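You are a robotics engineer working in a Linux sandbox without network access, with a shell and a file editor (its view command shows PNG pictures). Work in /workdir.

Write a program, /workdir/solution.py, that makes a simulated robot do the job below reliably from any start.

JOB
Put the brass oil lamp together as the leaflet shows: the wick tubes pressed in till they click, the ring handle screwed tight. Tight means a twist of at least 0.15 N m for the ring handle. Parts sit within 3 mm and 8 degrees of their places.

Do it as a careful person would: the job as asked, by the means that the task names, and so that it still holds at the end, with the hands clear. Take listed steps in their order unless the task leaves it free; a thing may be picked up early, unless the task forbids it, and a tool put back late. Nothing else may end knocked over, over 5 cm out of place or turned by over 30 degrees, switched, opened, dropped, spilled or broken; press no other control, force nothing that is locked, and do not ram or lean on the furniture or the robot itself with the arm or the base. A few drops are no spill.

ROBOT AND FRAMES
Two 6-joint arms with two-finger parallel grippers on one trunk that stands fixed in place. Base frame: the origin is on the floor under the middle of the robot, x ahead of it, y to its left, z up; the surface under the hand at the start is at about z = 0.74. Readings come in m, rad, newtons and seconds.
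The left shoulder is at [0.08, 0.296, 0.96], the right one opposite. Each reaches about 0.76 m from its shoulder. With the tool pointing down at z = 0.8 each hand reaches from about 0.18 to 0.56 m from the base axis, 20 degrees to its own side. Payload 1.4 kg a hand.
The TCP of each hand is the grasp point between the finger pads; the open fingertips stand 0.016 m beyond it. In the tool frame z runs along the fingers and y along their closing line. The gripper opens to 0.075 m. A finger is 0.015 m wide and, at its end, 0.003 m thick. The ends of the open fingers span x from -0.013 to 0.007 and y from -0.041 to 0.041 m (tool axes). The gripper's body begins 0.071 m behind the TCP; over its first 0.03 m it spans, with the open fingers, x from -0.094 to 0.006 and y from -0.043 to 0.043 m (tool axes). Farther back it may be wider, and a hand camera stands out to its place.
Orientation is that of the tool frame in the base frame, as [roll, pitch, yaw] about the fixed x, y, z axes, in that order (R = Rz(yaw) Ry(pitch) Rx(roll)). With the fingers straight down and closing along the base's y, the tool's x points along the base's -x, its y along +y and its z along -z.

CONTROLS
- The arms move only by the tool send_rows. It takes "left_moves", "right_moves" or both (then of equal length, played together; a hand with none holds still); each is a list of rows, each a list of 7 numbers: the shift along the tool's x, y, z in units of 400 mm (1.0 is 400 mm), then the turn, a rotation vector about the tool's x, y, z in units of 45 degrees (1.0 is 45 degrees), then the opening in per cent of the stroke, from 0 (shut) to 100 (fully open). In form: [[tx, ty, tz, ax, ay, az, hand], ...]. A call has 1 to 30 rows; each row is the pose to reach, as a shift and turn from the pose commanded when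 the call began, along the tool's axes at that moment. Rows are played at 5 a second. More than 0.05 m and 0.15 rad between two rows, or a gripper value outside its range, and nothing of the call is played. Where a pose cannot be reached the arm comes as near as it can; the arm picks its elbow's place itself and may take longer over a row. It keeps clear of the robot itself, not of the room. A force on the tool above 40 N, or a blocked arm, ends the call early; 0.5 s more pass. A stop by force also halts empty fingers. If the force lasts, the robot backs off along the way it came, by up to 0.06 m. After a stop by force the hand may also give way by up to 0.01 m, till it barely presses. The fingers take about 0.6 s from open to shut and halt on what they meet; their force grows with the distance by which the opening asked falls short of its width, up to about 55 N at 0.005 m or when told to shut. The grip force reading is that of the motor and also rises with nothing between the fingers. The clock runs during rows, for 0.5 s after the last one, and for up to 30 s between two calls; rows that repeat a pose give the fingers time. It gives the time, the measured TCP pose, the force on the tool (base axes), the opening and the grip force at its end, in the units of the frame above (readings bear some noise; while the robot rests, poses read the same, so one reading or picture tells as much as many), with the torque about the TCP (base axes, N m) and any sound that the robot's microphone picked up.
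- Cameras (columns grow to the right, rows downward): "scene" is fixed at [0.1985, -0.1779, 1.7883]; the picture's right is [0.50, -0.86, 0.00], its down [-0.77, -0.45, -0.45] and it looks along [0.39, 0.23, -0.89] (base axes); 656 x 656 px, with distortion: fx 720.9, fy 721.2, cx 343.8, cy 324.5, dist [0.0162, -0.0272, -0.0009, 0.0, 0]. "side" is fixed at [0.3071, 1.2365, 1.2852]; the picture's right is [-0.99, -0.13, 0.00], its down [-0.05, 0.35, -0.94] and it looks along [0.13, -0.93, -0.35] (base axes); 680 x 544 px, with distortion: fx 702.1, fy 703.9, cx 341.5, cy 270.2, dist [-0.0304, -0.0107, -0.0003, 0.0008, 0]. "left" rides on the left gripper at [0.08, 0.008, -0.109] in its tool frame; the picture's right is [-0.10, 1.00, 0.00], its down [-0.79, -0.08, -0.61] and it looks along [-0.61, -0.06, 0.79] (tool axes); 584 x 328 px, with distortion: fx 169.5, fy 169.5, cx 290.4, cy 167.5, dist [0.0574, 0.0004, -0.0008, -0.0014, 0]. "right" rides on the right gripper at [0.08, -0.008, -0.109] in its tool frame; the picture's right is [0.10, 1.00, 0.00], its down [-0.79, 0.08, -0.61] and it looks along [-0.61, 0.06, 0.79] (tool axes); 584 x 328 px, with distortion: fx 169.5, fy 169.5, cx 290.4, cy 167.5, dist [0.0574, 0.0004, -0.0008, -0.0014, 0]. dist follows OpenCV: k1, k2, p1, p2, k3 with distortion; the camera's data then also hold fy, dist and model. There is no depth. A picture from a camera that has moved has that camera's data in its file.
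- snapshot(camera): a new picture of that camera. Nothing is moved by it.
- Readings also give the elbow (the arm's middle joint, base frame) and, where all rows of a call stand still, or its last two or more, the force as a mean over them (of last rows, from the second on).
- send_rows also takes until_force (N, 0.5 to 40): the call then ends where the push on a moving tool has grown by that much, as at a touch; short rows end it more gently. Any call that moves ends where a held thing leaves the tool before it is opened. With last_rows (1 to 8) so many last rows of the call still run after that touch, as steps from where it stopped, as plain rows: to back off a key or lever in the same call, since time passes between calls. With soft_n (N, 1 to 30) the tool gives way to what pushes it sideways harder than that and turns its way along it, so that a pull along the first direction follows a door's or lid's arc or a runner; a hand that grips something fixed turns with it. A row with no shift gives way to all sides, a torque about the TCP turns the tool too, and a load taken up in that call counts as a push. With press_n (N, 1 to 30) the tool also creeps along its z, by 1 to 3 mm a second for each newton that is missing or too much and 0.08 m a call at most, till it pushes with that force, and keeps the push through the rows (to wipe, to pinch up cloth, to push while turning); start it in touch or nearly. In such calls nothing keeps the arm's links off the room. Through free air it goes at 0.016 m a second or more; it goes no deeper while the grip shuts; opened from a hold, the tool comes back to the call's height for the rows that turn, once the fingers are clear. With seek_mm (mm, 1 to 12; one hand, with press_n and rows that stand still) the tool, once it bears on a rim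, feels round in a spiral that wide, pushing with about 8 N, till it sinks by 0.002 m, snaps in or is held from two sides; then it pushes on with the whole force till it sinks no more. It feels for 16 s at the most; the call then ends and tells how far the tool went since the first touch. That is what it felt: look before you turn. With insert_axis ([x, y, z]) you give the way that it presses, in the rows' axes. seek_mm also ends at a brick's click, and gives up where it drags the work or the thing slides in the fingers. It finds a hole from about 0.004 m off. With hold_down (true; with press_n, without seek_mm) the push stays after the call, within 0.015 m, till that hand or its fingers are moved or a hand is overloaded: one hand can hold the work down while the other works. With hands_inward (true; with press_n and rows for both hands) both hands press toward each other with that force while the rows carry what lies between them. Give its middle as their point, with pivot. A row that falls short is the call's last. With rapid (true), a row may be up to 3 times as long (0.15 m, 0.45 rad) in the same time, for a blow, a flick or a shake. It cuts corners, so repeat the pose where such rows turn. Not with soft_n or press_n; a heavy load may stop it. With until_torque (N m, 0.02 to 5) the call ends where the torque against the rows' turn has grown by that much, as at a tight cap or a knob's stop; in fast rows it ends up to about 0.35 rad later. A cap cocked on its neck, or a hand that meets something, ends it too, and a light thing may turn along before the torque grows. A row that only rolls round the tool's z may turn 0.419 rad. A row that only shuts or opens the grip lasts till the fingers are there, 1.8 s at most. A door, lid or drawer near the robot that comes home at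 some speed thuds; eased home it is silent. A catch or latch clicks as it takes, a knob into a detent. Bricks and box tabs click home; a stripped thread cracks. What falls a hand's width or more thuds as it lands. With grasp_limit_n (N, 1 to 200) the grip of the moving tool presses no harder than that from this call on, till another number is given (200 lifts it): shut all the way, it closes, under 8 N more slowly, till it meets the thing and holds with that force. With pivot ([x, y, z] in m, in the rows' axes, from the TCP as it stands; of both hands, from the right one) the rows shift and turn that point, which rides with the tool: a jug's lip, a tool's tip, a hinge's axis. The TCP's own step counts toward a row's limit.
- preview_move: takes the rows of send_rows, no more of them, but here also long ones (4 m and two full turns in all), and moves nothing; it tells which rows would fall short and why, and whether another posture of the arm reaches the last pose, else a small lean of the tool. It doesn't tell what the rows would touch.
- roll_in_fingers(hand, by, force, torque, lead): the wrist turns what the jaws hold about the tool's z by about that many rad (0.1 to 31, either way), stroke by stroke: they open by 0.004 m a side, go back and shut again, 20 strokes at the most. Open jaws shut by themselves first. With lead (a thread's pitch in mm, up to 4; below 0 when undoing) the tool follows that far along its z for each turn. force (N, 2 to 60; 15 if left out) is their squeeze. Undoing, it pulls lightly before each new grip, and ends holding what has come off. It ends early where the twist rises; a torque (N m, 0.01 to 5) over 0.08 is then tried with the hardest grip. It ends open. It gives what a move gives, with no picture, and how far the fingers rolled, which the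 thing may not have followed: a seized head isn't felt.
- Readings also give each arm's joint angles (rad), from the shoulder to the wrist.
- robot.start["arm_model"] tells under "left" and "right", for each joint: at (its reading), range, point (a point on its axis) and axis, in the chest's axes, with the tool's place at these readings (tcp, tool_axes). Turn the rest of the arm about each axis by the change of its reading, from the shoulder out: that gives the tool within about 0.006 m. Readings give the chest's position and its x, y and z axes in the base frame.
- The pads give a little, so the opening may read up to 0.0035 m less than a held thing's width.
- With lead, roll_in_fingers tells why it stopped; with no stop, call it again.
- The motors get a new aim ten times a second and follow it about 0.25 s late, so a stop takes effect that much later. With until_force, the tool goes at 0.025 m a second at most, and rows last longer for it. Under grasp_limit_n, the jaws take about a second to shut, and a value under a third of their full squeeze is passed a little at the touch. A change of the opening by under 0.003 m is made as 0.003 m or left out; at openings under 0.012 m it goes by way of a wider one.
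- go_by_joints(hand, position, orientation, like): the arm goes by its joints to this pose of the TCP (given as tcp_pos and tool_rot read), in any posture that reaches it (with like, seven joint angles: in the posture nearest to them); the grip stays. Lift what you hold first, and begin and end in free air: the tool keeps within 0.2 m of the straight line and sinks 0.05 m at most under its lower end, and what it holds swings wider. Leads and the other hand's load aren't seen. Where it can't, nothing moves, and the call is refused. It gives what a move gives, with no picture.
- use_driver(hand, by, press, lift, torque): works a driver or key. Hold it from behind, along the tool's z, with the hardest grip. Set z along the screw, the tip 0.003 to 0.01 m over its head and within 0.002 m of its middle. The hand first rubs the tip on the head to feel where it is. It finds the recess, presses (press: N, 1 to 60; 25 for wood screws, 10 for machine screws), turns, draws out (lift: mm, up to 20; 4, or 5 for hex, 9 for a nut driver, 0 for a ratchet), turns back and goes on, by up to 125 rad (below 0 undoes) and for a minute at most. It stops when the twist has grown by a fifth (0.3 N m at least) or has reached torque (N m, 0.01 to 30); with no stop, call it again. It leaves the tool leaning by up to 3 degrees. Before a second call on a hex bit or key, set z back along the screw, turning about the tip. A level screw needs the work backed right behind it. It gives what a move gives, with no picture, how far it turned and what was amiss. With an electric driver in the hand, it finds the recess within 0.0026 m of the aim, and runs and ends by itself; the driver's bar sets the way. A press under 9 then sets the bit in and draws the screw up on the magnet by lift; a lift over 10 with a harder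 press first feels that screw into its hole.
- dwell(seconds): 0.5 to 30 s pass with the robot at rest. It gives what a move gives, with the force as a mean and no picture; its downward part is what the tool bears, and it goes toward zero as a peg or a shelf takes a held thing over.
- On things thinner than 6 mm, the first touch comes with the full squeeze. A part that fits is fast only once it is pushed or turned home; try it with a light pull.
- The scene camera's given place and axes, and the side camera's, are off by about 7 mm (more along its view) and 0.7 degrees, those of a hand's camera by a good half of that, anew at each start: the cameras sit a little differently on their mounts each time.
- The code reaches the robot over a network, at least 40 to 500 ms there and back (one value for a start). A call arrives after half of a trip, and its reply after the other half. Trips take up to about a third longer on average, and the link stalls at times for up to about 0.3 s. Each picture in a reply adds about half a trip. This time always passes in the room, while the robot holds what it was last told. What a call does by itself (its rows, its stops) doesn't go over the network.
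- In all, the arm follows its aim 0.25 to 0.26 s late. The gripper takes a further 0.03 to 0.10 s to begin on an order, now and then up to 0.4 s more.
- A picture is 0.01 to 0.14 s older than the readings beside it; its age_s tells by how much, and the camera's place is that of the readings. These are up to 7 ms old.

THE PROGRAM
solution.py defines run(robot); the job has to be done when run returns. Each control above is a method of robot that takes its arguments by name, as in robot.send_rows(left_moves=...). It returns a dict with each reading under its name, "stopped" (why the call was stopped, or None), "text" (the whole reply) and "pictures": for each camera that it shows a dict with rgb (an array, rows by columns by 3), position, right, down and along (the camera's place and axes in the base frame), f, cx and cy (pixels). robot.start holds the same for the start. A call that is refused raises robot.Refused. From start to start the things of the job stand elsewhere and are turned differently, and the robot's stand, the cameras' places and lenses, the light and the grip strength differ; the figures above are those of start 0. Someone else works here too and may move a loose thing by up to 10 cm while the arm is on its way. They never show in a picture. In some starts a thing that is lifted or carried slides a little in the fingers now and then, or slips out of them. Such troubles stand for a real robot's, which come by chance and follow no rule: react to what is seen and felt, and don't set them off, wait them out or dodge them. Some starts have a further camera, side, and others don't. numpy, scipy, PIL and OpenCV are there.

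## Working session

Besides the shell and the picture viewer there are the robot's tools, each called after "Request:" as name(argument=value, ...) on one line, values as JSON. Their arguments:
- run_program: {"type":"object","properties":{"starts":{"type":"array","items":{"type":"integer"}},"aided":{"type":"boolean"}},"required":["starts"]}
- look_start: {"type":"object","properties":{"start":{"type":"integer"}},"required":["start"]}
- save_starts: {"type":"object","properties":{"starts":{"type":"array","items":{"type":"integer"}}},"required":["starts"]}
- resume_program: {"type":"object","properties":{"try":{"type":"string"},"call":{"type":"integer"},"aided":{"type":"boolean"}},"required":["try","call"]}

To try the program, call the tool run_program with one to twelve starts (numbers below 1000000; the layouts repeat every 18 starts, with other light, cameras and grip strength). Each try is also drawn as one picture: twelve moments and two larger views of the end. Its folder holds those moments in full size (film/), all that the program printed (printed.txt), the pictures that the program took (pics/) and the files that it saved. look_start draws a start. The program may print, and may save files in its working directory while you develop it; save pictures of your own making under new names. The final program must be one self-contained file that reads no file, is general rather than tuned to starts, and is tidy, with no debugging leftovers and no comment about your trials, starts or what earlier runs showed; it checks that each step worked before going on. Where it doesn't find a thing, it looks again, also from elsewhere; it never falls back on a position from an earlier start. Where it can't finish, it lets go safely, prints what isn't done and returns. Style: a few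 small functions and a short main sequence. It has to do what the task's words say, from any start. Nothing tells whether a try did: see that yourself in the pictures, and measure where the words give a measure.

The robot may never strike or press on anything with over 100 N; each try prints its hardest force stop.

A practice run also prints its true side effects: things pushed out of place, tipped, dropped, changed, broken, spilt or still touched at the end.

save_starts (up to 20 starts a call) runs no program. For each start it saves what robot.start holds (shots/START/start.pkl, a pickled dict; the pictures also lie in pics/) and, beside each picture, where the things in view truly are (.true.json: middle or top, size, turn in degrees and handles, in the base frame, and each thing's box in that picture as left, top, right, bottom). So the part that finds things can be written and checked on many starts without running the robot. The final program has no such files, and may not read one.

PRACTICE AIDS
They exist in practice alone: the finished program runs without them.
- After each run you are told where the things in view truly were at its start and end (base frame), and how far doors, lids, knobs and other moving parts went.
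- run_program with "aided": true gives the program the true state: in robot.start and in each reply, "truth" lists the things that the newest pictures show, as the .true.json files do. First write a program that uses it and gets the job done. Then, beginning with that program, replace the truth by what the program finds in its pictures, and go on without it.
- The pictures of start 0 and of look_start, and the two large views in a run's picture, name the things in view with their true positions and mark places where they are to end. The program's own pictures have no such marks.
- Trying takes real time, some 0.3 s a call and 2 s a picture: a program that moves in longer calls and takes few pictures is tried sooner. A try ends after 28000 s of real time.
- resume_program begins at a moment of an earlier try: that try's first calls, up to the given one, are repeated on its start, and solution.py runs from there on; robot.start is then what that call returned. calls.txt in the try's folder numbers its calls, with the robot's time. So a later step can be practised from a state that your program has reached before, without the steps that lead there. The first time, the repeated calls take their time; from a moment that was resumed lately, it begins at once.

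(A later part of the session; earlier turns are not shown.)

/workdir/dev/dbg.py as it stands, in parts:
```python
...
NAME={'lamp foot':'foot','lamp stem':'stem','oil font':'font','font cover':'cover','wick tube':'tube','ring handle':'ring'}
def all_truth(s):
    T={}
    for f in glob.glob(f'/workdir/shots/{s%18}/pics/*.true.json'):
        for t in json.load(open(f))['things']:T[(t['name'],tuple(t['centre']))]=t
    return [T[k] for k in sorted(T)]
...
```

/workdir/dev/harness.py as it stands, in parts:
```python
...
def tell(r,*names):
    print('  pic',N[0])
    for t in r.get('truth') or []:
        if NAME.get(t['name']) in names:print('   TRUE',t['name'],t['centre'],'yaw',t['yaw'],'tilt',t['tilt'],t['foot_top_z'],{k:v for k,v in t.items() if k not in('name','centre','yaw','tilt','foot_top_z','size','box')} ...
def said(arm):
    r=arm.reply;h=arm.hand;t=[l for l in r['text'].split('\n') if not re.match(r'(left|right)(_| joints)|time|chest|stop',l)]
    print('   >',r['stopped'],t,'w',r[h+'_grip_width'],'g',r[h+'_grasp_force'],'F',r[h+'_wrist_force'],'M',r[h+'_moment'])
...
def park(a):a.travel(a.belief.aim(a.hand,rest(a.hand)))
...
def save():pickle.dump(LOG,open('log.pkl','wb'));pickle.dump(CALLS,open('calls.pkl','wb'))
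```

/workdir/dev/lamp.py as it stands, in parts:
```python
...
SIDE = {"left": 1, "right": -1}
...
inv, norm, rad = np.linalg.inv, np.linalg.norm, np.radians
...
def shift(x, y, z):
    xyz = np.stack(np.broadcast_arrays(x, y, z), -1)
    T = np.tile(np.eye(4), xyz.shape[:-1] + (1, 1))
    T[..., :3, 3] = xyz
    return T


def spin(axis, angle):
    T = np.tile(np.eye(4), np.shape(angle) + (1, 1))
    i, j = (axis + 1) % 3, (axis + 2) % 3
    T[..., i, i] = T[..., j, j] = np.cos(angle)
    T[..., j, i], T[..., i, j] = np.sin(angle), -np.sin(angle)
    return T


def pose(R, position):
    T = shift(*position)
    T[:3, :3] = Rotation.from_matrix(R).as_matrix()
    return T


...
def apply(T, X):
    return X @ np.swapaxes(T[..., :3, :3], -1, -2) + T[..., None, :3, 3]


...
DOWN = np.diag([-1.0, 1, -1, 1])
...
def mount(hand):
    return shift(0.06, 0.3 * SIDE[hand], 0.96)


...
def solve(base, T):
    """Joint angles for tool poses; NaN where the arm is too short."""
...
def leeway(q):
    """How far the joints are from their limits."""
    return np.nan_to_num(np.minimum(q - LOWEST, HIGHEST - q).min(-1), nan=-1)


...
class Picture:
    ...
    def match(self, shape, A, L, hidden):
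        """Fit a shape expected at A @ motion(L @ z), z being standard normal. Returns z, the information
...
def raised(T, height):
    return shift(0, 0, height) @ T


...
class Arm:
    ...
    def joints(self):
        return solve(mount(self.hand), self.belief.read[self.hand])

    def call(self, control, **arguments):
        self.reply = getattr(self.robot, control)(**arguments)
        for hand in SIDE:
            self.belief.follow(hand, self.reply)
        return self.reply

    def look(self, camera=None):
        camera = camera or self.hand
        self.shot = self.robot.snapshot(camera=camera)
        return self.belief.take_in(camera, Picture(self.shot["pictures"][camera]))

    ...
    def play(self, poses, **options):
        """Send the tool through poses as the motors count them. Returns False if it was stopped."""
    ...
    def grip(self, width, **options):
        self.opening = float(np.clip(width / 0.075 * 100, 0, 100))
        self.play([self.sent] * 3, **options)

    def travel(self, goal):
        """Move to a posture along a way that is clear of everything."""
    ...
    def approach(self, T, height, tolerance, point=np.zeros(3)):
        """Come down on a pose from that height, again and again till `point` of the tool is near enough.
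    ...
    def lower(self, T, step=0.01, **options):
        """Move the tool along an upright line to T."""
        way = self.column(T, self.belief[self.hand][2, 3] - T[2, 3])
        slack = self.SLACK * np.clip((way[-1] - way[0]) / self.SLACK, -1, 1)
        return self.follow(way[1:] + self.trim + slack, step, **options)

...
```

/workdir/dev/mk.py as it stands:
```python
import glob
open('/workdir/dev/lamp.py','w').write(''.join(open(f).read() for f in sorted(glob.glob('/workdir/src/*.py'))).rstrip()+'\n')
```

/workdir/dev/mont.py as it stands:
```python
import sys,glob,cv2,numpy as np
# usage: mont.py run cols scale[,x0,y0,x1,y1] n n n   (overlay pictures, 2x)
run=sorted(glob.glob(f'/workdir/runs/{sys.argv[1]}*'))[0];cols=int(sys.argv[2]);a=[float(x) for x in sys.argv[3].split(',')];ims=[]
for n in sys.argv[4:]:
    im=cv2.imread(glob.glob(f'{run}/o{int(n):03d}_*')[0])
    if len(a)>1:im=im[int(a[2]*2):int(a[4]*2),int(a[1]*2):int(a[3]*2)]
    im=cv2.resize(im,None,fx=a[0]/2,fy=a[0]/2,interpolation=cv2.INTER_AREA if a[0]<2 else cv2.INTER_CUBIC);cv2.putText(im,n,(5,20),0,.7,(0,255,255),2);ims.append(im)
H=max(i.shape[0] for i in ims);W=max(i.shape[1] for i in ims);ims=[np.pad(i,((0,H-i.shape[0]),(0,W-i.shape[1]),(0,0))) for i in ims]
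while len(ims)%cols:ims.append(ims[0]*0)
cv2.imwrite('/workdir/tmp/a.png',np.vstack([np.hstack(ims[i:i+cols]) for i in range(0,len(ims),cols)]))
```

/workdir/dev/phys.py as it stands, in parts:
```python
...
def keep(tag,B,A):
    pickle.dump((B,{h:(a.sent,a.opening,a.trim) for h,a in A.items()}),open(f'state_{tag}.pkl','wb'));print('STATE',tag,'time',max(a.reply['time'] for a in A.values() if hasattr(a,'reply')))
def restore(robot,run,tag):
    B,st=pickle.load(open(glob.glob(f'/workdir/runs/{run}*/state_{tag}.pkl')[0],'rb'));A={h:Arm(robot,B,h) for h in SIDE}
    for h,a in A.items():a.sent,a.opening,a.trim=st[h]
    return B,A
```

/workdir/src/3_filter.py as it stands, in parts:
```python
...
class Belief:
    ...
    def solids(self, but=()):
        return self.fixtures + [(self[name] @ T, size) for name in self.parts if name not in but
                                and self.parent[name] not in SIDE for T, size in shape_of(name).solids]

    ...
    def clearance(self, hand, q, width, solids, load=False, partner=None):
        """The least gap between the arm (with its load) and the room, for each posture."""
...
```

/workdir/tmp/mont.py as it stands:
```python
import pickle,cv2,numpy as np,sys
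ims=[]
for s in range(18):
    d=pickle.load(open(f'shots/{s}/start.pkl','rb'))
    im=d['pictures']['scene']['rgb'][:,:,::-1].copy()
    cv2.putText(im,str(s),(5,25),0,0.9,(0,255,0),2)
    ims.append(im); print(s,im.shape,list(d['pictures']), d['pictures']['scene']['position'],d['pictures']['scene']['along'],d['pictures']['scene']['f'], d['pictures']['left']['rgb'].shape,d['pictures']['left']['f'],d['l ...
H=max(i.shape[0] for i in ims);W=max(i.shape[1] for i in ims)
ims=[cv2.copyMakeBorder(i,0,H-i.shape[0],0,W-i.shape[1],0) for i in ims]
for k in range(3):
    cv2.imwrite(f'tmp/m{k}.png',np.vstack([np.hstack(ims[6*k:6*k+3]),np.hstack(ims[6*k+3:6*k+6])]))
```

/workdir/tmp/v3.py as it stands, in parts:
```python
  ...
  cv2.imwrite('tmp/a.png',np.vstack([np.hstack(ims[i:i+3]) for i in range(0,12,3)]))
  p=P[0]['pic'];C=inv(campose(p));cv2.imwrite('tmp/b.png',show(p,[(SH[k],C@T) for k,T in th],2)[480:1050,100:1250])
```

```bash
cd /workdir; cat src/6_plan.py dev/harness.py dev/phys.py solution.py
```

```text
# ---------------------------------------------------------------- choosing holds

HOLDS = {  # height on the part's axis, width and opening (mm), leans of the tool (degrees), depths in the pads (mm)
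    "foot": (178, 8, 45, range(-80, 81, 10), [0]),
    "stem": (64, 30, 52, range(-70, 51, 10), [4]),
    "font": (51, 42, 64, range(-60, 41, 10), [7, 10]),
    "cover": (8, 49, 72, range(-60, 41, 10), [10, 12]),
    "tube": (20, 18, 34, [*range(-130, -39, 10), *range(40, 131, 10)], [9, 11]),
    "ring": (10, 21, 38, [*range(-130, -39, 10), *range(40, 131, 10)], [7, 10]),
}
TURNS = spin(2, rad(np.arange(0, 360, 10)))


def holds(name):
    """Poses of the tool in a part's frame, each good for any turn about the part's axis."""
    height, _, _, leans, depths = HOLDS[name.split()[0]]
    return [(lean, shift(0, 0, height / 1000) @ spin(1, rad(lean)) @ DOWN @ shift(0.002, 0, -depth / 1000))
            for lean in leans for depth in depths]


def ease(belief, hand, poses, rise, width, solids):
    """How good each pose is to come down on from `rise` above; minus infinity where it can't be done."""
    q = belief.aim(hand, raised(poses[:, None], np.array([0, rise / 3, rise])))
    room, score = leeway(q).min(1), np.full(len(poses), -np.inf)
    fit = room > 0.05
    if fit.any():
        free = belief.clearance(hand, q[fit], width, solids, partner=[]).min(1)
        score[fit] = np.where(free > 0, -0.05 / room[fit] - 0.002 / np.clip(free + 0.002, 0.002, 0.02), -np.inf)
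    return score


def best_turn(belief, hand, frame, hold, rise, width, solids):
    poses = frame @ TURNS @ hold
    score = ease(belief, hand, poses, rise, width, solids)
    return score.max(), poses[score.argmax()]


def plan(belief, name, target, rise, hands=SIDE, prefer=0):
    """The best hand and hold to take a part and to bring it down on `target` from `rise` above."""
    opening, options = HOLDS[name.split()[0]][2] / 1000, []
    for hand in hands:
        for lean, hold in holds(name):
            take, T = best_turn(belief, hand, belief[name], hold, 0.05, opening, belief.solids())
            if take > -np.inf:
                put, U = best_turn(belief, hand, target, hold, rise, opening, belief.solids([name]))
                options.append((take + put - abs(lean - prefer) / 150, hand, T, U, lean))
    options = [option for option in options if option[0] > -np.inf]
    return max(options, key=lambda option: option[0]) if options else None


def viewpoint(belief, hand, point, across, partner):
    """A posture from which this hand's camera sees a point closely and at right angles to `across`,
    clear of the other arm in each of the postures `partner`."""
    count, other = 6000, PARTNER[hand]
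    bearing, height, roll, sideways, upward, far = RNG.uniform(
        [0, 0, -np.pi, -0.75, -0.3, 0.12], [2 * np.pi, 0.8, np.pi, 0.75, 0.55, 0.3], (count, 6)).T
    eye = shift(*point) @ spin(2, bearing) @ spin(1, np.pi / 2 + height) @ shift(0, 0, -far)
    q = belief.aim(hand, eye @ spin(2, roll) @ spin(0, -upward) @ spin(1, sideways) @ inv(belief.local[hand + " camera"]))
    score = (1 - (eye[:, :3, 2] @ across) ** 2) * np.cos(height) / (far + 0.1) - 0.15 * norm(q - belief.joints[hand], axis=1)
    usable = np.flatnonzero((leeway(q) > 0.1) & ((upward > 0.3) | (abs(sideways) > 0.55)))
    centres, radii = arm_balls(belief.frames(other, partner[0]), hand_balls(belief.width[other])[72:])
    for k in usable[np.argsort(-score[usable])]:
        sight = np.linspace(point, eye[k, :3, 3], 20)[2:]
        if ((norm(sight[:, None] - centres, axis=-1) - radii).min() > 0.008 and
                belief.clearance(hand, q[k], belief.width[hand], belief.solids(), partner=partner) > 0.025):
            return q[k]
    return None


import os,re,time,sys
from dbg import *
import lamp
S=int(re.search(r'start(\d+)',os.getcwd()).group(1)) if 'start' in os.getcwd() else 0
N=[0];LOG=[]
_look=lamp.Belief.take_in
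def take_in(B,cam,p):
    v=_look(B,cam,p);N[0]+=1;print(' pic',N[0],cam,brief(B),file=open('pics.txt','a'))
    cv2.imwrite('o%03d_%s.jpg'%(N[0],cam),overlay(B,cam,p,2))
    LOG.append(dict(n=N[0],cam=cam,data=p.data,rel={n:B.relation(n,cam+' camera')[0] for n in B.parts+list(SIDE)},width=dict(B.width),parent=dict(B.parent)))
    return v
lamp.Belief.take_in=take_in
def tell(r,*names):
    print('  pic',N[0])
    for t in r.get('truth') or []:
        if NAME.get(t['name']) in names:print('   TRUE',t['name'],t['centre'],'yaw',t['yaw'],'tilt',t['tilt'],t['foot_top_z'],{k:v for k,v in t.items() if k not in('name','centre','yaw','tilt','foot_top_z','size','box')} or '')
def said(arm):
    r=arm.reply;h=arm.hand;t=[l for l in r['text'].split('\n') if not re.match(r'(left|right)(_| joints)|time|chest|stop',l)]
    print('   >',r['stopped'],t,'w',r[h+'_grip_width'],'g',r[h+'_grasp_force'],'F',r[h+'_wrist_force'],'M',r[h+'_moment'])
def setup(robot):
    B=Belief(robot.start)
    for k,T in true_parts(S).items():B.put(k,T,prior(k,2));B.parts.append(k)
    for t in all_truth(S):
        if t['name']=='parts board':B.fixtures.append(block(shift(*t['centre'])@spin(2,rad(t['yaw'])),.075,.05,.013))
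    return B,{h:Arm(robot,B,h) for h in SIDE}
def rest(h):return shift(.24,.44*SIDE[h],1.0)@spin(2,.5*SIDE[h])@DOWN
def park(a):a.travel(a.belief.aim(a.hand,rest(a.hand)))
CALLS=[]
_play=lamp.Arm.play
def play(a,poses,**k):
    ok=_play(a,poses,**k);CALLS.append(dict(hand=a.hand,sent=a.sent,load=a.belief.load[a.hand],opt=k,ok=ok,r={k:v for k,v in a.reply.items() if k not in('pictures','truth')}));return ok
lamp.Arm.play=play
_goto=lamp.Arm.goto
def goto(a,q):
    ok=_goto(a,q);CALLS.append(dict(hand=a.hand,sent=a.sent,load=a.belief.load[a.hand],opt='goto',ok=ok,r={k:v for k,v in a.reply.items() if k not in('pictures','truth')}));return ok
lamp.Arm.goto=goto
def save():pickle.dump(LOG,open('log.pkl','wb'));pickle.dump(CALLS,open('calls.pkl','wb'))
from harness import *
MASS=dict(foot=(1.2,.02),stem=(.25,.035),font=(.4,.028),cover=(.1,.01),tube=(.02,.016),ring=(.08,.025))
def pick(a,name,T):
    B=a.belief;k=name.split()[0];h,w,o,_,_=HOLDS[k];hold=inv(B[name])@T
    a.opening=o/.75;a.travel(B.aim(a.hand,raised(T,.05)));a.look()
    a.approach(B[name]@hold,.04,.002);a.look();a.grip(0);said(a)
    B.attach(name,a.hand);B.loosen(name,adjoint(inv(B.local[name]))@spread(.7,3,.7,3,3,3))
    for z in(-.02,.02):B.constrain(name,a.hand,np.array([0,0,h/1000+z]),np.array([0,1,0]),0,.0004)
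    T=B[a.hand];B.load[a.hand]=MASS[k][0],apply(B.local[name],np.array([[0,0,MASS[k][1]]]))[0]
    a.lower(raised(T,.05));a.call('dwell',seconds=.5);print('  lifted',(B[a.hand][:3,3]-T[:3,3])*1000,a.reply[a.hand+'_mean force'])
    a.look();tell(a.shot,k);print(' est',B[name][:3,3],B[name][:3,2],'moved in hand',(gap(inv(hold),B.local[name])*[1e3,1e3,1e3,57,57,57]).round(1))
def goal(a,name,frame,U):
    B=a.belief;poses=frame@spin(2,rad(np.arange(0,360,1)))@inv(B.local[name])
    return poses[np.argmax((poses[:,:3,:3]*U[:3,:3]).sum((1,2)))]
def rel(B,name,to='foot'):
    R=B.relation(name,to)[0];print('  rel',(B[to][:3,:3]@R[:3,3]*1000).round(1),B[name][:3,2].round(3))
def drop(a,name,parent,up):
    B=a.belief;w=HOLDS[name.split()[0]][1]/1000;T=B[a.hand]
    q=a.joints;m,c=B.load[a.hand]
    for k in(.5,0):B.load[a.hand]=m*k,c;a.goto(a.command(q))
    a.trim*=0;a.relax();T=B[a.hand]
    B.attach(name,parent);a.grip(w+.028);B.loosen(name,spread(2,2,4,2,2,2));a.look();a.lower(raised(T,up),.02);a.look();tell(a.shot,'foot',name.split()[0]);print(' local',B.local[name][:3,3]*1000,B.local[name][:3,2])
def watch(a,b,point,U,top,bottom):
    B=a.belief;w=np.cross(U[:3,1],[0,0,1]);q=viewpoint(B,b.hand,point,w/norm(w),a.column(U,top,bottom)[::3])
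    if q is None:print('no viewpoint');return
    b.opening=0;b.travel(q)
def mount_on(A,name,parent,mouth,depth,pref,release=True):
    "mouth: pose in parent where the part's origin is when it just touches"
    B=A['left'].belief
    for a in A.values():park(a)
    rise=depth+.025;k=name.split()[0]
    p=plan(B,name,B[parent]@mouth@shift(0,0,-min(depth,.006) if k=='tube' else -depth),rise,prefer=pref)
    if not p:print('no plan',name);return
    sc,h,T,U,lean=p;a=A[h];b=A[PARTNER[h]];print('=====',name,round(sc,2),h,lean)
    pick(a,name,T);top=lambda:goal(a,name,B[parent]@mouth,U);off=lambda:(inv(mouth)@B.relation(name,parent)[0])[:3,3]
    a.travel(B.aim(h,raised(top(),.03)));a.look()
    watch(a,b,(B[parent]@mouth)[:3,3],top(),.02,-depth);b.look()
    for n in range(5):
        a.approach(raised(top(),.005),.025,.0008,B.local[name][:3,3]);a.look();b.look();print('  off',off()*1000)
        if norm(off()[:2])>.0012 and n<2:continue
        a.lower(raised(top(),-min(.012,depth+.003)),.004);said(a);B.loosen(name,spread(.5,.5,.5,1,1,1));b.look();tell(b.shot,parent,k);print('  off',off()*1000)
        if off()[2]<-.003:break
        a.lower(raised(top(),.02))
    else:raise Trouble('no')
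    a.lower(raised(top(),-depth-.006),.008);said(a);a.look();b.look();tell(b.shot,k);print('  off',off()*1000)
    if release:drop(a,name,parent,rise);b.look();tell(b.shot,k,parent)
    return a,b
def begin(robot,spot):
    B,A=setup(robot)
    for a in A.values():park(a);a.look()
    a.look('scene')
    sc,h,T,U,lean=plan(B,'foot',spot,.04);a=A[h]
    pick(a,'foot',T);U=goal(a,'foot',spot,U);a.travel(B.aim(h,raised(U,.05)));a.look();U=goal(a,'foot',spot,U);a.approach(raised(U,.015),.03,.01);a.lower(raised(U,-.003));drop(a,'foot',None,.05)
    B.constrain('foot',None,np.zeros(3),np.array([0,0,1]),TABLE,.0001)
    return B,A
def keep(tag,B,A):
    pickle.dump((B,{h:(a.sent,a.opening,a.trim) for h,a in A.items()}),open(f'state_{tag}.pkl','wb'));print('STATE',tag,'time',max(a.reply['time'] for a in A.values() if hasattr(a,'reply')))
def restore(robot,run,tag):
    B,st=pickle.load(open(glob.glob(f'/workdir/runs/{run}*/state_{tag}.pkl')[0],'rb'));A={h:Arm(robot,B,h) for h in SIDE}
    for h,a in A.items():a.sent,a.opening,a.trim=st[h]
    return B,A
import sys;sys.path.insert(0,'/workdir/dev')
from phys import *
def run(robot):
  try:
    B,A=restore(robot,'020','cover');a,b=A['right'],A['left'];b.relax();park(b)
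    B.put('ring',pickle.load(open('/workdir/tmp/ring23.pkl','rb')),spread(3,3,3,3,3,3));B.fixtures=[block(shift(.524,-.147,.749)@spin(2,rad(-64)),.075,.05,.009)]
    p=plan(B,'ring',B['foot']@shift(0,0,.19),.03,prefer=60)
    sc,h,T,U,lean=p;a=A[h];b=A[PARTNER[h]];name='ring';mouth=shift(0,0,.194)
    pick(a,name,T);top=lambda:goal(a,name,B['foot']@mouth,U);off=lambda:(inv(mouth)@B.relation(name,'foot')[0])[:3,3]
    if B.width[h]<.01:return
    a.travel(B.aim(h,raised(top(),.03)));a.look()
    watch(a,b,(B['foot']@mouth)[:3,3],top(),.02,-.008);b.look()
    for n in range(3):
        a.approach(raised(top(),.005),.025,.0008,B.local[name][:3,3]);a.look();b.look();print('  off',off()*1000)
        if norm(off()[:2])<.001:break
    a.lower(raised(top(),-.012),.004);said(a);B.loosen(name,spread(.5,.5,.5,1,1,1));b.look();tell(b.shot,'ring');print('  off',off()*1000)
    drop(a,'ring','foot',.0);a.call('dwell',seconds=5);b.look();tell(b.shot,'ring')
    keep('free',B,A)
  finally: save()
```

```bash
cd /workdir; cat dev/dbg.py; ls runs | tail -20; ls runs/025_start23; tail -3 runs/025_start23/calls.txt | cut -c1-300; cat runs/025_start23/printed.txt | cut -c1-250
```

```text
import lamp,pickle,json,glob,cv2,numpy as np
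from lamp import *
np.set_printoptions(precision=4,suppress=True,linewidth=170)
NAME={'lamp foot':'foot','lamp stem':'stem','oil font':'font','font cover':'cover','wick tube':'tube','ring handle':'ring'}
def all_truth(s):
    T={}
    for f in glob.glob(f'/workdir/shots/{s%18}/pics/*.true.json'):
        for t in json.load(open(f))['things']:T[(t['name'],tuple(t['centre']))]=t
    return [T[k] for k in sorted(T)]
def truepose(t):
    k=NAME[t['name']];R=shift(*t['centre'])@spin(2,rad(t['yaw']))
    if k=='tube':return R@spin(1,np.pi/2)@shift(0,0,-.019)
    if k=='ring':return R@spin(0,rad(t['tilt']))@shift(0,0,-.033)
    if k=='font':R=R@spin(2,-np.pi/2)@shift(-.015,0,0)
    R[2,3]=.74;return R
def true_parts(s):
    out={};i=0
    for t in all_truth(s):
        if t['name'] in NAME:
            k=NAME[t['name']]
            if k=='tube':i+=1;k=f'tube {i}'
            out[k]=truepose(t)
    return out
def prior(k,s=4):
    k=k.split()[0]
    return {'tube':spread(.2,s,s,6,.5,.1),'ring':spread(s,2,s,5,5,5),'font':spread(s,s,.1,.1,.1,3)}.get(k,spread(s,s,.1,.1,.1,.1))
def overlay(B,cam,p,S=2,gamma=.75):
    im=cv2.resize((255*(p.data['rgb'][:,:,::-1]/255.)**gamma).astype(np.uint8),None,fx=S,fy=S,interpolation=cv2.INTER_CUBIC)
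    shapes={n:shape_of(n) for n in B.parts}|{h:finger_shape(B.width[h]) for h in SIDE}
    for n in list(B.parts)+([cam] if cam in SIDE else []):
        X,u,nn,k=p.outline(shapes[n],B.relation(n,cam+' camera')[0],B.cover(cam,p,shapes,n))
        if not len(u):continue
        d,ok=p.edges(u,nn,k,1.5)
        for a,o in zip(u,ok&(abs(d)<.8)):cv2.circle(im,tuple(np.round(((a+.5)*S-.5)*8).astype(int)),7 if S>1 else 4,(0,255,0) if o else (0,0,255),-1,16,3)
    return im
def brief(B):
    s=' '.join('%s:%d/%.2f/%.1f'%(n.replace('ube ',''),c,sh,z) for n,c,sh,z in B.trace if c);B.trace.clear();return s
017_start23
018_start23
019_start23
020_start23
021_start23
022_start38
022_start39
022_start40
022_start41
022_start42
022_start43
022_start44
022_start45
022_start46
022_start47
022_start48
022_start49
023_start23
024_start23
025_start23
calls.pkl
calls.txt
film
film.png
log.pkl
o001_right.jpg
o002_right.jpg
o003_right.jpg
o004_right.jpg
o005_left.jpg
o006_right.jpg
o007_left.jpg
o008_left.jpg
o009_right.jpg
o010_right.jpg
o011_left.jpg
pics
pics.txt
printed.txt
solution.py
state_free.pkl
307 542.5 s snapshot
308 548.8 s dwell
309 549.1 s snapshot
   > None [] w 0.0215 g 51.3 F [2.5, 0.0, 1.6] M [0.03, 0.12, 0.0]
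  lifted [-1.3781 -1.5536 44.8615] [1.81, 0.15, -1.72]
  pic 3
   TRUE ring handle [0.595, -0.197, 0.798] yaw -59.0 tilt 84 [0.771, 0.826] 
 est [ 0.6253 -0.1812  0.7951] [-0.8226 -0.5585  0.1066] moved in hand [ 1.3 -1.5  0.3  0.8  1.9 -0.6]
  off [0.0598 0.6264 6.0001]
   > None [] w 0.0212 g 50.7 F [-1.2, -1.5, 3.6] M [0.05, 0.22, -0.07]
  pic 8
   TRUE ring handle [0.334, 0.0, 0.964] yaw 30.0 tilt 0 [0.931, 0.997] 
  off [ 0.3202 -0.5545 -3.0579]
  pic 10
   TRUE lamp foot [0.334, 0.0, 0.837] yaw -4.0 tilt 0 [0.74, 0.934] 
   TRUE ring handle [0.334, 0.0, 0.964] yaw 30.0 tilt 0 [0.931, 0.997] 
 local [  0.0704   0.2778 191.6069] [-0.0043 -0.0028  1.    ]
  pic 11
   TRUE ring handle [0.334, 0.0, 0.964] yaw 30.0 tilt 0 [0.931, 0.997] 
STATE free time 548.8
```

```bash
cd /workdir; python dev/mk.py; cat > tmp/k1.py <<'E'
import sys;sys.path.insert(0,'dev')
from dbg import *
for z in (.93,.94,.95,.96,.97,.98,.99,1.0,1.02):
    out=[]
    for r in np.arange(.15,.5,.005):
        T=shift(.06+r+.044,.3,z)@DOWN
        T=shift(.06+r,.3,z)@DOWN@shift(.044,0,0)
        q=solve(mount('left'),T)
        out.append((r,leeway(q),q))
    ok=[o[0] for o in out if o[1]>0];ok2=[o[0] for o in out if o[1]>.08]
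    print(z,'r of roll axis',ok[:1],ok[-1:],'leeway .08',ok2[:1],ok2[-1:])
for r in(.25,.3,.35,.38,.4,.42):print(r,solve(mount('left'),shift(.06+r,.3,.95)@DOWN@shift(.044,0,0)))
E
python tmp/k1.py
```

```text
0.93 r of roll axis [np.float64(0.15)] [np.float64(0.4750000000000003)] leeway .08 [np.float64(0.15)] [np.float64(0.4600000000000003)]
0.94 r of roll axis [np.float64(0.15)] [np.float64(0.4650000000000003)] leeway .08 [np.float64(0.15)] [np.float64(0.4500000000000003)]
0.95 r of roll axis [np.float64(0.15)] [np.float64(0.4600000000000003)] leeway .08 [np.float64(0.15)] [np.float64(0.4400000000000003)]
0.96 r of roll axis [np.float64(0.15)] [np.float64(0.4500000000000003)] leeway .08 [np.float64(0.15)] [np.float64(0.43000000000000027)]
0.97 r of roll axis [np.float64(0.15)] [np.float64(0.4400000000000003)] leeway .08 [np.float64(0.15)] [np.float64(0.41500000000000026)]
0.98 r of roll axis [np.float64(0.15)] [np.float64(0.42500000000000027)] leeway .08 [np.float64(0.15)] [np.float64(0.40000000000000024)]
0.99 r of roll axis [np.float64(0.15)] [np.float64(0.41000000000000025)] leeway .08 [np.float64(0.16)] [np.float64(0.3800000000000002)]
1.0 r of roll axis [np.float64(0.15)] [np.float64(0.39500000000000024)] leeway .08 [np.float64(0.18500000000000003)] [np.float64(0.3550000000000002)]
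1.02 r of roll axis [np.float64(0.18000000000000002)] [np.float64(0.3550000000000002)] leeway .08 [] []
0.25 [ 0.     -0.0761  2.018   1.1997 -0.      0.    ]
0.3 [ 0.      0.1131  1.8251  1.2034 -0.      0.    ]
0.35 [ 0.      0.3027  1.5944  1.2445 -0.      0.    ]
0.38 [ 0.      0.4214  1.4316  1.2886 -0.      0.    ]
0.4 [ 0.      0.5052  1.3087  1.3277 -0.      0.    ]
0.42 [ 0.      0.5953  1.1693  1.3771 -0.      0.    ]
```

```bash
cd /workdir; cat > solution.py <<'E'
import sys;sys.path.insert(0,'/workdir/dev')
from phys import *
def run(robot):
  try:
    B,A=restore(robot,'025','free');a,b=A['right'],A['left'];h='right'
    a.call('dwell',seconds=.5);b.look();tell(b.shot,'ring','foot')
    a.opening=100;a.grip(.075);a.lower(raised(B[h],.06));park(a);b.look();tell(b.shot,'ring')
    def tool(th,z=.215,x=.044):
        F=B['foot'];return shift(*F[:3,3])@shift(0,0,z)@spin(2,th)@DOWN@shift(x,0,0)
    R=B['ring'];yaw=np.arctan2(R[1,0],R[0,0]);print('yaw',np.degrees(yaw))
    th=max((yaw,yaw+np.pi),key=lambda t:(lambda q:q[5] if abs(q[5])<1.9 else -9)(B.aim(h,tool(t))))
    print(B.aim(h,tool(th)),B.clearance(h,B.aim(h,tool(th)),.075,B.solids()))
    a.travel(B.aim(h,tool(th,.24)));a.look();b.look()
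    a.approach(tool(th),.025,.001,np.array([-.044,0,0]));a.look();b.look()
    keep('over',B,A)
    a.grip(0,grasp_limit_n=20);said(a);a.look();b.look();tell(b.shot,'ring','foot')
    for k in range(2):
        T=a.sent
        a.play([T@shift(-.044,0,0)@spin(2,t)@shift(.044,0,0) for t in np.arange(1,6)*.14]);said(a)
        print('  q6 cmd-meas',solve(mount(h),a.sent)-a.joints);b.look();tell(b.shot,'ring','foot')
  finally: save()
E
```

```text
(no output)
```

Request:
resume_program(try="025_start23", call=309, aided=true)

```text
start 23: the program ran to its end; ended at 591 s after 21 calls; force stops 0; side effects: lucerna handle is still touched; picture: runs/026_start23/film.png
truly, at the start (base frame, m): lamp foot middle [0.563, 0.068, 0.837], turned 41.0 degrees; lamp stem middle [0.547, 0.253, 0.775], turned 57.0 degrees; oil font middle [0.348, 0.276, 0.768], turned -158.0 degrees; font cover middle [0.554, -0.271, 0.753], turned -57.0 degrees; wick tube middle [0.47, 0.2, 0.749], turned -108.0 degrees; wick tube middle [0.39, 0.12, 0.749], turned -34.0 degrees; wick tube middle [0.434, 0.054, 0.749], turned 22.0 degrees; ring handle middle [0.6, -0.198, 0.755], turned -62.0 degrees; parts board middle [0.524, -0.147, 0.753], turned -64.0 degrees
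truly, at the end (base frame, m): lamp foot middle [0.334, 0.0, 0.837], turned -4.0 degrees; lamp stem middle [0.334, 0.0, 0.81], turned 47.0 degrees; oil font middle [0.349, -0.001, 0.873], turned 88.0 degrees; font cover middle [0.334, 0.0, 0.913], turned -20.0 degrees; wick tube middle [0.306, 0.053, 0.899], turned 65.0 degrees; wick tube middle [0.39, 0.12, 0.749], turned -34.0 degrees; wick tube middle [0.434, 0.054, 0.749], turned 22.0 degrees; ring handle middle [0.334, 0.0, 0.964], turned -49.0 degrees; parts board middle [0.524, -0.147, 0.753], turned -64.0 degrees; leaflet middle [0.803, 0.117, 0.873], turned -91.0 degrees
  pic 1
   TRUE lamp foot [0.334, 0.0, 0.837] yaw -4.0 tilt 0 [0.74, 0.934] 
   TRUE ring handle [0.334, 0.0, 0.964] yaw 36.0 tilt 0 [0.931, 0.997] 
  pic 2
   TRUE ring handle [0.334, 0.0, 0.964] yaw 36.0 tilt 0 [0.931, 0.997] 
yaw 29.877645962016313
[ 0.8009  0.5762  1.1903  1.433   0.0178 -0.2513] 0.011175080805040281
STATE over time 577.6
   > None [] w 0.0061 g 42.4 F [1.4, 0.5, 1.1] M [-0.04, 0.03, 0.0]
  pic 8
   TRUE lamp foot [0.334, 0.0, 0.837] yaw -4.0 tilt 0 [0.74, 0.934] 
   TRUE ring handle [0.334, 0.0, 0.964] yaw 31.0 tilt 0 [0.931, 0.997] 
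   > None [] w 0.0061 g 43.0 F [0.3, -0.1, 0.1] M [0.08, -0.03, 0.04]
  q6 cmd-meas [-0.0001 -0.0085 -0.0013 -0.0005  0.003  -0.0101]
  pic 9
   TRUE lamp foot [0.334, 0.0, 0.837] yaw -4.0 tilt 0 [0.74, 0.934] 
   TRUE ring handle [0.334, 0.0, 0.964] yaw -8.0 tilt 0 [0.931, 0.997] 
   > None [] w 0.0061 g 42.9 F [0.1, -0.2, 1.2] M [0.06, -0.04, 0.07]
  q6 cmd-meas [-0.0009 -0.0067 -0.0036  0.0017  0.0023 -0.005 ]
  pic 10
   TRUE lamp foot [0.334, 0.0, 0.837] yaw -4.0 tilt 0 [0.74, 0.934] 
   TRUE ring handle [0.334, 0.0, 0.964] yaw -49.0 tilt 0 [0.931, 0.997]
```

```bash
cd /workdir; cat runs/026*/pics.txt; python dev/mont.py 026 2 0.6 5 6 7 8; cat runs/026*/calls.txt | tail -22
```

```text
 pic 1 left left:94/0.98/1.7 font:129/0.88/0.4 ring:257/0.49/3.6 cover:96/0.79/1.2
 pic 2 left left:94/0.99/1.6 font:129/0.91/0.5 ring:215/0.53/1.6 cover:103/0.95/1.0
 pic 3 right right:172/0.98/1.5 foot:78/0.99/1.1 font:96/0.82/2.2 ring:65/0.72/1.0 cover:16/0.81/1.2 t1:20/0.35/0.2
 pic 4 left left:94/0.99/1.5 font:128/0.91/0.8 ring:248/0.48/1.5 cover:103/0.96/0.8
   miss [-1.1  1.4 -0.3] [-3. -2.  2. -1. -1.  2.]
   miss [0.2 0.8 0.2] [-5. -3.  4. -1.  0.  3.]
 pic 5 right right:172/0.98/1.5 foot:82/0.96/2.1 font:107/0.79/1.3 ring:43/0.70/1.4 cover:18/0.83/0.8 t1:18/0.17/0.4
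 pic 6 left left:95/0.99/1.5 font:127/0.95/0.7 ring:161/0.63/2.3 cover:104/0.97/0.9
 pic 7 right right:30/0.80/2.5 foot:81/0.85/0.6 font:97/0.74/1.1 t1:18/0.06/0.3
 pic 8 left left:95/0.98/1.4 font:128/0.91/0.5 ring:219/0.83/1.2 cover:105/0.94/0.4
 pic 9 left left:95/0.99/1.4 font:128/0.92/0.6 ring:250/0.36/0.8 cover:104/0.94/0.4
 pic 10 left left:95/0.99/1.4 font:128/0.91/0.7 ring:229/0.47/1.2 cover:105/0.94/0.9
309 549.2 s snapshot
310 550.8 s dwell
311 551.1 s snapshot
312 553.2 s send_rows
313 556.5 s send_rows
314 563.6 s send_rows
315 565.0 s send_rows
316 565.4 s snapshot
317 571.5 s send_rows
318 571.8 s snapshot
319 572.6 s snapshot
320 575.1 s send_rows
321 577.6 s send_rows
322 577.9 s snapshot
323 578.7 s snapshot
324 584.0 s send_rows
325 584.4 s snapshot
326 585.1 s snapshot
327 587.5 s send_rows
328 587.8 s snapshot
329 590.1 s send_rows
330 590.5 s snapshot
```

View /workdir/tmp/a.png

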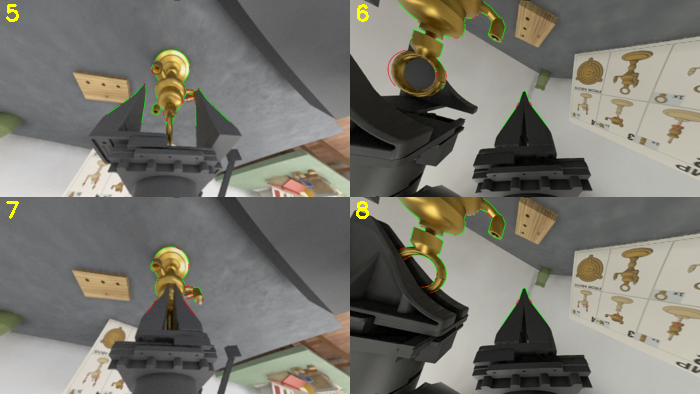

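```bash
cd /workdir
cat > solution.py <<'E'
import sys;sys.path.insert(0,'/workdir/dev')
from phys import *
def run(robot):
  try:
    B,A=restore(robot,'026','over');a,b=A['right'],A['left'];h='right'
    def roll(by,step,**o):
        T=a.sent;n=int(abs(by)/step)+1
        return a.play([T@shift(-.044,0,0)@spin(2,t)@shift(.044,0,0) for t in np.linspace(0,by,n+1)[1:]],**o)
    for k in range(14):
        a.grip(0);
        ok=roll(solve(mount(h),a.sent)[5]+1.5,.07,until_torque=.12);said(a)
        print('  q6',a.joints[5].round(3),'cmd-meas',(solve(mount(h),a.sent)-a.joints).round(3));b.look();tell(b.shot,'ring')
        if not ok:break
        a.grip(.075);roll(-np.pi,.14)
    tell(b.shot,'foot')
    keep('snug',B,A)
  finally: save()
E
```

```text
(no output)
```

Request:
resume_program(try="026_start23", call=323, aided=true)

```text
start 23: the program ran to its end; ended at 789 s after 52 calls; force stops 0; side effects: lucerna handle is still touched; picture: runs/027_start23/film.png
truly, at the start (base frame, m): lamp foot middle [0.563, 0.068, 0.837], turned 41.0 degrees; lamp stem middle [0.547, 0.253, 0.775], turned 57.0 degrees; oil font middle [0.348, 0.276, 0.768], turned -158.0 degrees; font cover middle [0.554, -0.271, 0.753], turned -57.0 degrees; wick tube middle [0.47, 0.2, 0.749], turned -108.0 degrees; wick tube middle [0.39, 0.12, 0.749], turned -34.0 degrees; wick tube middle [0.434, 0.054, 0.749], turned 22.0 degrees; ring handle middle [0.6, -0.198, 0.755], turned -62.0 degrees; parts board middle [0.524, -0.147, 0.753], turned -64.0 degrees
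truly, at the end (base frame, m): lamp foot middle [0.334, 0.0, 0.837], turned -4.0 degrees; lamp stem middle [0.334, 0.0, 0.81], turned 47.0 degrees; oil font middle [0.349, -0.001, 0.873], turned 87.0 degrees; font cover middle [0.334, 0.0, 0.913], turned -20.0 degrees; wick tube middle [0.307, 0.053, 0.899], turned 65.0 degrees; wick tube middle [0.39, 0.12, 0.749], turned -34.0 degrees; wick tube middle [0.434, 0.054, 0.749], turned 22.0 degrees; ring handle middle [0.334, 0.0, 0.959], turned 4.0 degrees; parts board middle [0.524, -0.147, 0.753], turned -64.0 degrees; leaflet middle [0.803, 0.117, 0.873], turned -91.0 degrees
   > None [] w 0.0061 g 51.0 F [0.2, 0.2, -0.5] M [0.07, -0.17, 0.02]
  q6 -1.492 cmd-meas [ 0.001 -0.006 -0.005  0.002  0.003 -0.008]
  pic 1
   TRUE ring handle [0.334, 0.0, 0.964] yaw -39.0 tilt 0 [0.931, 0.997] 
   > None [] w 0.0058 g 51.2 F [-0.7, -0.1, 0.0] M [0.04, -0.01, 0.07]
  q6 -1.489 cmd-meas [ 0.001 -0.006 -0.006  0.006  0.003 -0.011]
  pic 2
   TRUE ring handle [0.334, 0.0, 0.963] yaw 138.0 tilt 0 [0.93, 0.996] 
   > None [] w 0.0061 g 51.2 F [3.2, 2.8, 2.4] M [-0.12, 0.02, 0.02]
  q6 -1.494 cmd-meas [ 0.003 -0.003 -0.008  0.008  0.004 -0.006]
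  pic 3
   TRUE ring handle [0.334, 0.0, 0.962] yaw -41.0 tilt 0 [0.929, 0.995] 
   > None [] w 0.0058 g 51.0 F [0.7, -0.3, -1.0] M [0.02, -0.07, 0.06]
  q6 -1.489 cmd-meas [ 0.002 -0.004 -0.004  0.003  0.006 -0.011]
  pic 4
   TRUE ring handle [0.334, 0.0, 0.962] yaw 139.0 tilt 0 [0.929, 0.995] 
   > None [] w 0.0061 g 51.3 F [0.9, 1.0, -0.1] M [0.06, -0.02, 0.07]
  q6 -1.492 cmd-meas [ 0.001 -0.005 -0.001  0.003  0.008 -0.008]
  pic 5
   TRUE ring handle [0.334, 0.0, 0.961] yaw -42.0 tilt 0 [0.928, 0.994] 
   > None [] w 0.0061 g 51.0 F [2.5, 2.6, 0.8] M [-0.05, -0.02, 0.07]
  q6 -1.49 cmd-meas [ 0.001 -0.007 -0.001  0.003  0.008 -0.01 ]
  pic 6
   TRUE ring handle [0.334, 0.0, 0.96] yaw 138.0 tilt 0 [0.928, 0.993] 
   > None [] w 0.0061 g 51.4 F [1.5, 1.1, -0.5] M [-0.04, 0.16, 0.08]
  q6 -1.491 cmd-meas [-0.002 -0.009 -0.003  0.005  0.01  -0.009]
  pic 7
   TRUE ring handle [0.334, 0.0, 0.96] yaw -42.0 tilt 0 [0.927, 0.993] 
   > None [] w 0.0061 g 50.9 F [0.7, 0.5, 0.2] M [0.04, 0.03, 0.07]
  q6 -1.486 cmd-meas [ 0.002 -0.006 -0.004  0.005  0.006 -0.014]
  pic 8
   TRUE ring handle [0.334, 0.0, 0.959] yaw 139.0 tilt 0 [0.926, 0.992] 
   > None [] w 0.0061 g 51.1 F [-0.1, 0.1, 0.3] M [0.03, -0.05, -0.01]
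  q6 -0.746 cmd-meas [ 0.001  0.001 -0.002  0.002 -0.002  0.001]
  pic 9
   TRUE ring handle [0.334, 0.0, 0.959] yaw 4.0 tilt 0 [0.926, 0.992] 
  pic 9
   TRUE lamp foot [0.334, 0.0, 0.837] yaw -4.0 tilt 0 [0.74, 0.934] 
STATE snug time 788.1
```

```bash
cd /workdir; tail -4 runs/027*/calls.txt
cat > solution.py <<'E'
import sys;sys.path.insert(0,'/workdir/dev')
from phys import *
def run(robot):
  try:
    B,A=restore(robot,'027','snug');a,b=A['right'],A['left'];h='right'
    def roll(by,step,**o):
        T=a.sent;n=int(abs(by)/step)+1
        return a.play([T@shift(-.044,0,0)@spin(2,t)@shift(.044,0,0) for t in np.linspace(0,by,n+1)[1:]],**o)
    for k in range(22):
        roll(.02 if k<14 else .04,.05);r=a.reply
        print('q6 %.3f lag %.3f'%(a.joints[5],(solve(mount(h),a.sent)-a.joints)[5]),r[h+'_moment'],r[h+'_grip_width'],[l for l in r['text'].split('\n') if not re.match(r'(left|right)(_| joints)|time|chest|stop',l)])
        if k%4==3:
            b.look();print([(t['name'][:9],t['yaw']) for t in b.shot['truth'] if t['name'] in NAME])
  finally: save()
E
```

```text
372 783.9 s send_rows
373 787.0 s send_rows
374 788.1 s go_by_joints
375 788.5 s snapshot
```

Request:
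resume_program(try="027_start23", call=375, aided=true)

```text
start 23: the program ran to its end; ended at 817 s after 27 calls; force stops 0; side effects: lucerna handle is still touched; picture: runs/028_start23/film.png
truly, at the start (base frame, m): lamp foot middle [0.563, 0.068, 0.837], turned 41.0 degrees; lamp stem middle [0.547, 0.253, 0.775], turned 57.0 degrees; oil font middle [0.348, 0.276, 0.768], turned -158.0 degrees; font cover middle [0.554, -0.271, 0.753], turned -57.0 degrees; wick tube middle [0.47, 0.2, 0.749], turned -108.0 degrees; wick tube middle [0.39, 0.12, 0.749], turned -34.0 degrees; wick tube middle [0.434, 0.054, 0.749], turned 22.0 degrees; ring handle middle [0.6, -0.198, 0.755], turned -62.0 degrees; parts board middle [0.524, -0.147, 0.753], turned -64.0 degrees
truly, at the end (base frame, m): lamp foot middle [0.333, -0.004, 0.837], turned -14.0 degrees; lamp stem middle [0.333, -0.004, 0.81], turned 36.0 degrees; oil font middle [0.348, -0.008, 0.873], turned 77.0 degrees; font cover middle [0.334, -0.004, 0.913], turned -31.0 degrees; wick tube middle [0.316, 0.053, 0.899], turned 54.0 degrees; wick tube middle [0.39, 0.12, 0.749], turned -34.0 degrees; wick tube middle [0.434, 0.054, 0.749], turned 22.0 degrees; ring handle middle [0.333, -0.004, 0.959], turned -24.0 degrees; parts board middle [0.524, -0.147, 0.753], turned -64.0 degrees; leaflet middle [0.803, 0.117, 0.873], turned -91.0 degrees
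q6 -0.748 lag -0.017 [0.08, -0.01, 0.08] 0.0061 []
q6 -0.763 lag -0.022 [0.13, -0.01, 0.1] 0.0061 []
q6 -0.769 lag -0.035 [0.0, 0.0, 0.24] 0.0061 []
q6 -0.788 lag -0.036 [0.01, -0.08, 0.27] 0.0061 []
[('lamp foot', -4.0), ('lamp stem', 47.0), ('oil font', 87.0), ('font cove', -20.0), ('wick tube', 65.0), ('wick tube', -34.0), ('wick tube', 22.0), ('ring hand', 2.0)]
q6 -0.809 lag -0.035 [-0.04, -0.07, 0.31] 0.0061 []
q6 -0.825 lag -0.039 [-0.08, -0.02, 0.32] 0.0061 []
q6 -0.841 lag -0.043 [-0.11, 0.01, 0.43] 0.0061 []
q6 -0.864 lag -0.040 [-0.09, 0.02, 0.43] 0.0061 []
[('lamp foot', -4.0), ('lamp stem', 46.0), ('oil font', 87.0), ('font cove', -21.0), ('wick tube', 65.0), ('wick tube', -34.0), ('wick tube', 22.0), ('ring hand', -2.0)]
q6 -0.878 lag -0.046 [-0.12, 0.05, 0.41] 0.0061 []
q6 -0.898 lag -0.046 [-0.12, 0.04, 0.44] 0.0061 []
q6 -0.913 lag -0.051 [-0.15, 0.1, 0.5] 0.0061 []
q6 -0.935 lag -0.050 [-0.18, 0.07, 0.41] 0.0061 []
[('lamp foot', -4.0), ('lamp stem', 46.0), ('oil font', 87.0), ('font cove', -21.0), ('wick tube', 65.0), ('wick tube', -34.0), ('wick tube', 22.0), ('ring hand', -6.0)]
q6 -0.950 lag -0.055 [-0.15, 0.16, 0.47] 0.0061 []
q6 -0.972 lag -0.053 [-0.15, 0.2, 0.48] 0.0061 []
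q6 -1.011 lag -0.054 [-0.21, 0.13, 0.53] 0.0061 []
q6 -1.046 lag -0.058 [-0.15, 0.16, 0.5] 0.0061 []
[('lamp foot', -6.0), ('lamp stem', 44.0), ('oil font', 85.0), ('font cove', -23.0), ('wick tube', 62.0), ('wick tube', -34.0), ('wick tube', 22.0), ('ring hand', -11.0)]
q6 -1.093 lag -0.052 [-0.06, 0.17, 0.46] 0.0061 []
q6 -1.123 lag -0.062 [-0.19, 0.14, 0.55] 0.0061 []
q6 -1.160 lag -0.064 [-0.21, 0.09, 0.58] 0.0061 []
q6 -1.199 lag -0.066 [-0.09, 0.12, 0.6] 0.0061 []
[('lamp foot', -11.0), ('lamp stem', 39.0), ('oil font', 80.0), ('font cove', -28.0), ('wick tube', 57.0), ('wick tube', -34.0), ('wick tube', 22.0), ('ring hand', -20.0)]
q6 -1.240 lag -0.065 [-0.12, 0.1, 0.5] 0.0061 []
q6 -1.278 lag -0.066 [-0.25, 0.14, 0.66] 0.0061 []
```

```bash
cd /workdir
cat > tmp/l1.py <<'E'
import sys;sys.path.insert(0,'dev')
from dbg import *
im=np.full((3*420,6*300,3),255,np.uint8)
for s in range(18):
    ox,oy=s%6*300,s//6*420
    P=lambda x,y:(int(ox+150-y*300),int(oy+400-x*380))
    P=lambda x,y:(int(ox+150-y*300),int(oy+380-x*300))
    cv2.putText(im,str(s),(ox+5,oy+60),0,.8,(0,0,0),2)
    cv2.rectangle(im,P(.15,.45),P(-.0,-.45),(150,150,150),1)
    for h in SIDE:cv2.circle(im,P(.06,.3*SIDE[h]),int(.42*300),(200,200,255),1)
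    for t in all_truth(s):
        n=t['name'];x,y,z=t['centre']
        if n in('parts board','leaflet'):
            hx,hy=(.075,.05) if n=='parts board' else (.21,.0965)
            X=apply(shift(x,y,0)@spin(2,rad(t['yaw'])),np.array([[hx,hy,0],[hx,-hy,0],[-hx,-hy,0],[-hx,hy,0]]))
            cv2.polylines(im,[np.array([P(*p[:2]) for p in X])],True,(0,120,0),1)
        elif n in NAME:
            k=NAME[n];r=dict(foot=.057,stem=.015,font=.05,cover=.025,tube=.012,ring=.028)[k]
            cv2.circle(im,P(x,y),int(r*300),dict(foot=(0,0,0),stem=(255,0,0),font=(0,150,255),cover=(200,0,200),tube=(0,0,255),ring=(0,200,0))[k],2)
cv2.imwrite('tmp/a.png',cv2.resize(im,None,fx=.8,fy=.8,interpolation=cv2.INTER_AREA))
ims=[]
for s in range(38,50):
    L=pickle.load(open(f'runs/022_start{s}/log.pkl','rb'))
    d=[l for l in L if l['cam']=='scene'][0]['data'];print(s,[l['cam'] for l in L],d['rgb'].shape,np.round(d['position'],2),round(d['f']))
    ims.append(cv2.resize(d['rgb'][:,:,::-1],(400,400),interpolation=cv2.INTER_AREA))
cv2.imwrite('tmp/b.png',np.vstack([np.hstack(ims[i:i+4]) for i in(0,4,8)]))
E
python tmp/l1.py
```

```text
38 ['left', 'right', 'scene'] (656, 656, 3) [ 0.13 -0.06  2.08] 912
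39 ['left', 'right', 'scene'] (656, 656, 3) [ 0.22 -0.07  2.09] 898
40 ['left', 'right', 'scene'] (656, 656, 3) [ 0.33 -0.34  1.72] 641
41 ['left', 'right', 'scene'] (656, 656, 3) [0.2  0.16 1.75] 797
42 ['left', 'right', 'scene', 'right', 'right', 'right', 'right', 'right', 'right', 'left', 'left', 'left', 'left', 'left', 'left', 'left', 'left', 'right', 'right', 'right', 'right', 'left', 'left', 'left', 'left', 'left', 'left', 'left', 'left'] (656, 656, 3) [ 0.55 -0.03  2.14] 850
43 ['left', 'right', 'scene', 'right', 'right', 'right', 'right', 'right', 'right', 'right', 'right', 'right', 'right', 'right', 'right', 'right', 'right', 'right', 'right', 'right', 'right', 'right', 'right', 'right', 'right', 'left', 'left', 'left', 'left'] (656, 656, 3) [0.46 0.26 1.72] 764
44 ['left', 'right', 'scene'] (656, 656, 3) [0.29 0.19 1.8 ] 562
45 ['left', 'right', 'scene'] (656, 656, 3) [0.15 0.27 1.78] 756
46 ['left', 'right', 'scene'] (656, 656, 3) [0.51 0.13 1.76] 575
47 ['left', 'right', 'scene'] (656, 656, 3) [ 0.37 -0.35  1.76] 646
48 ['left', 'right', 'scene'] (656, 656, 3) [0.27 0.33 1.78] 583
49 ['left', 'right', 'scene'] (656, 656, 3) [0.73 0.06 1.75] 721
```

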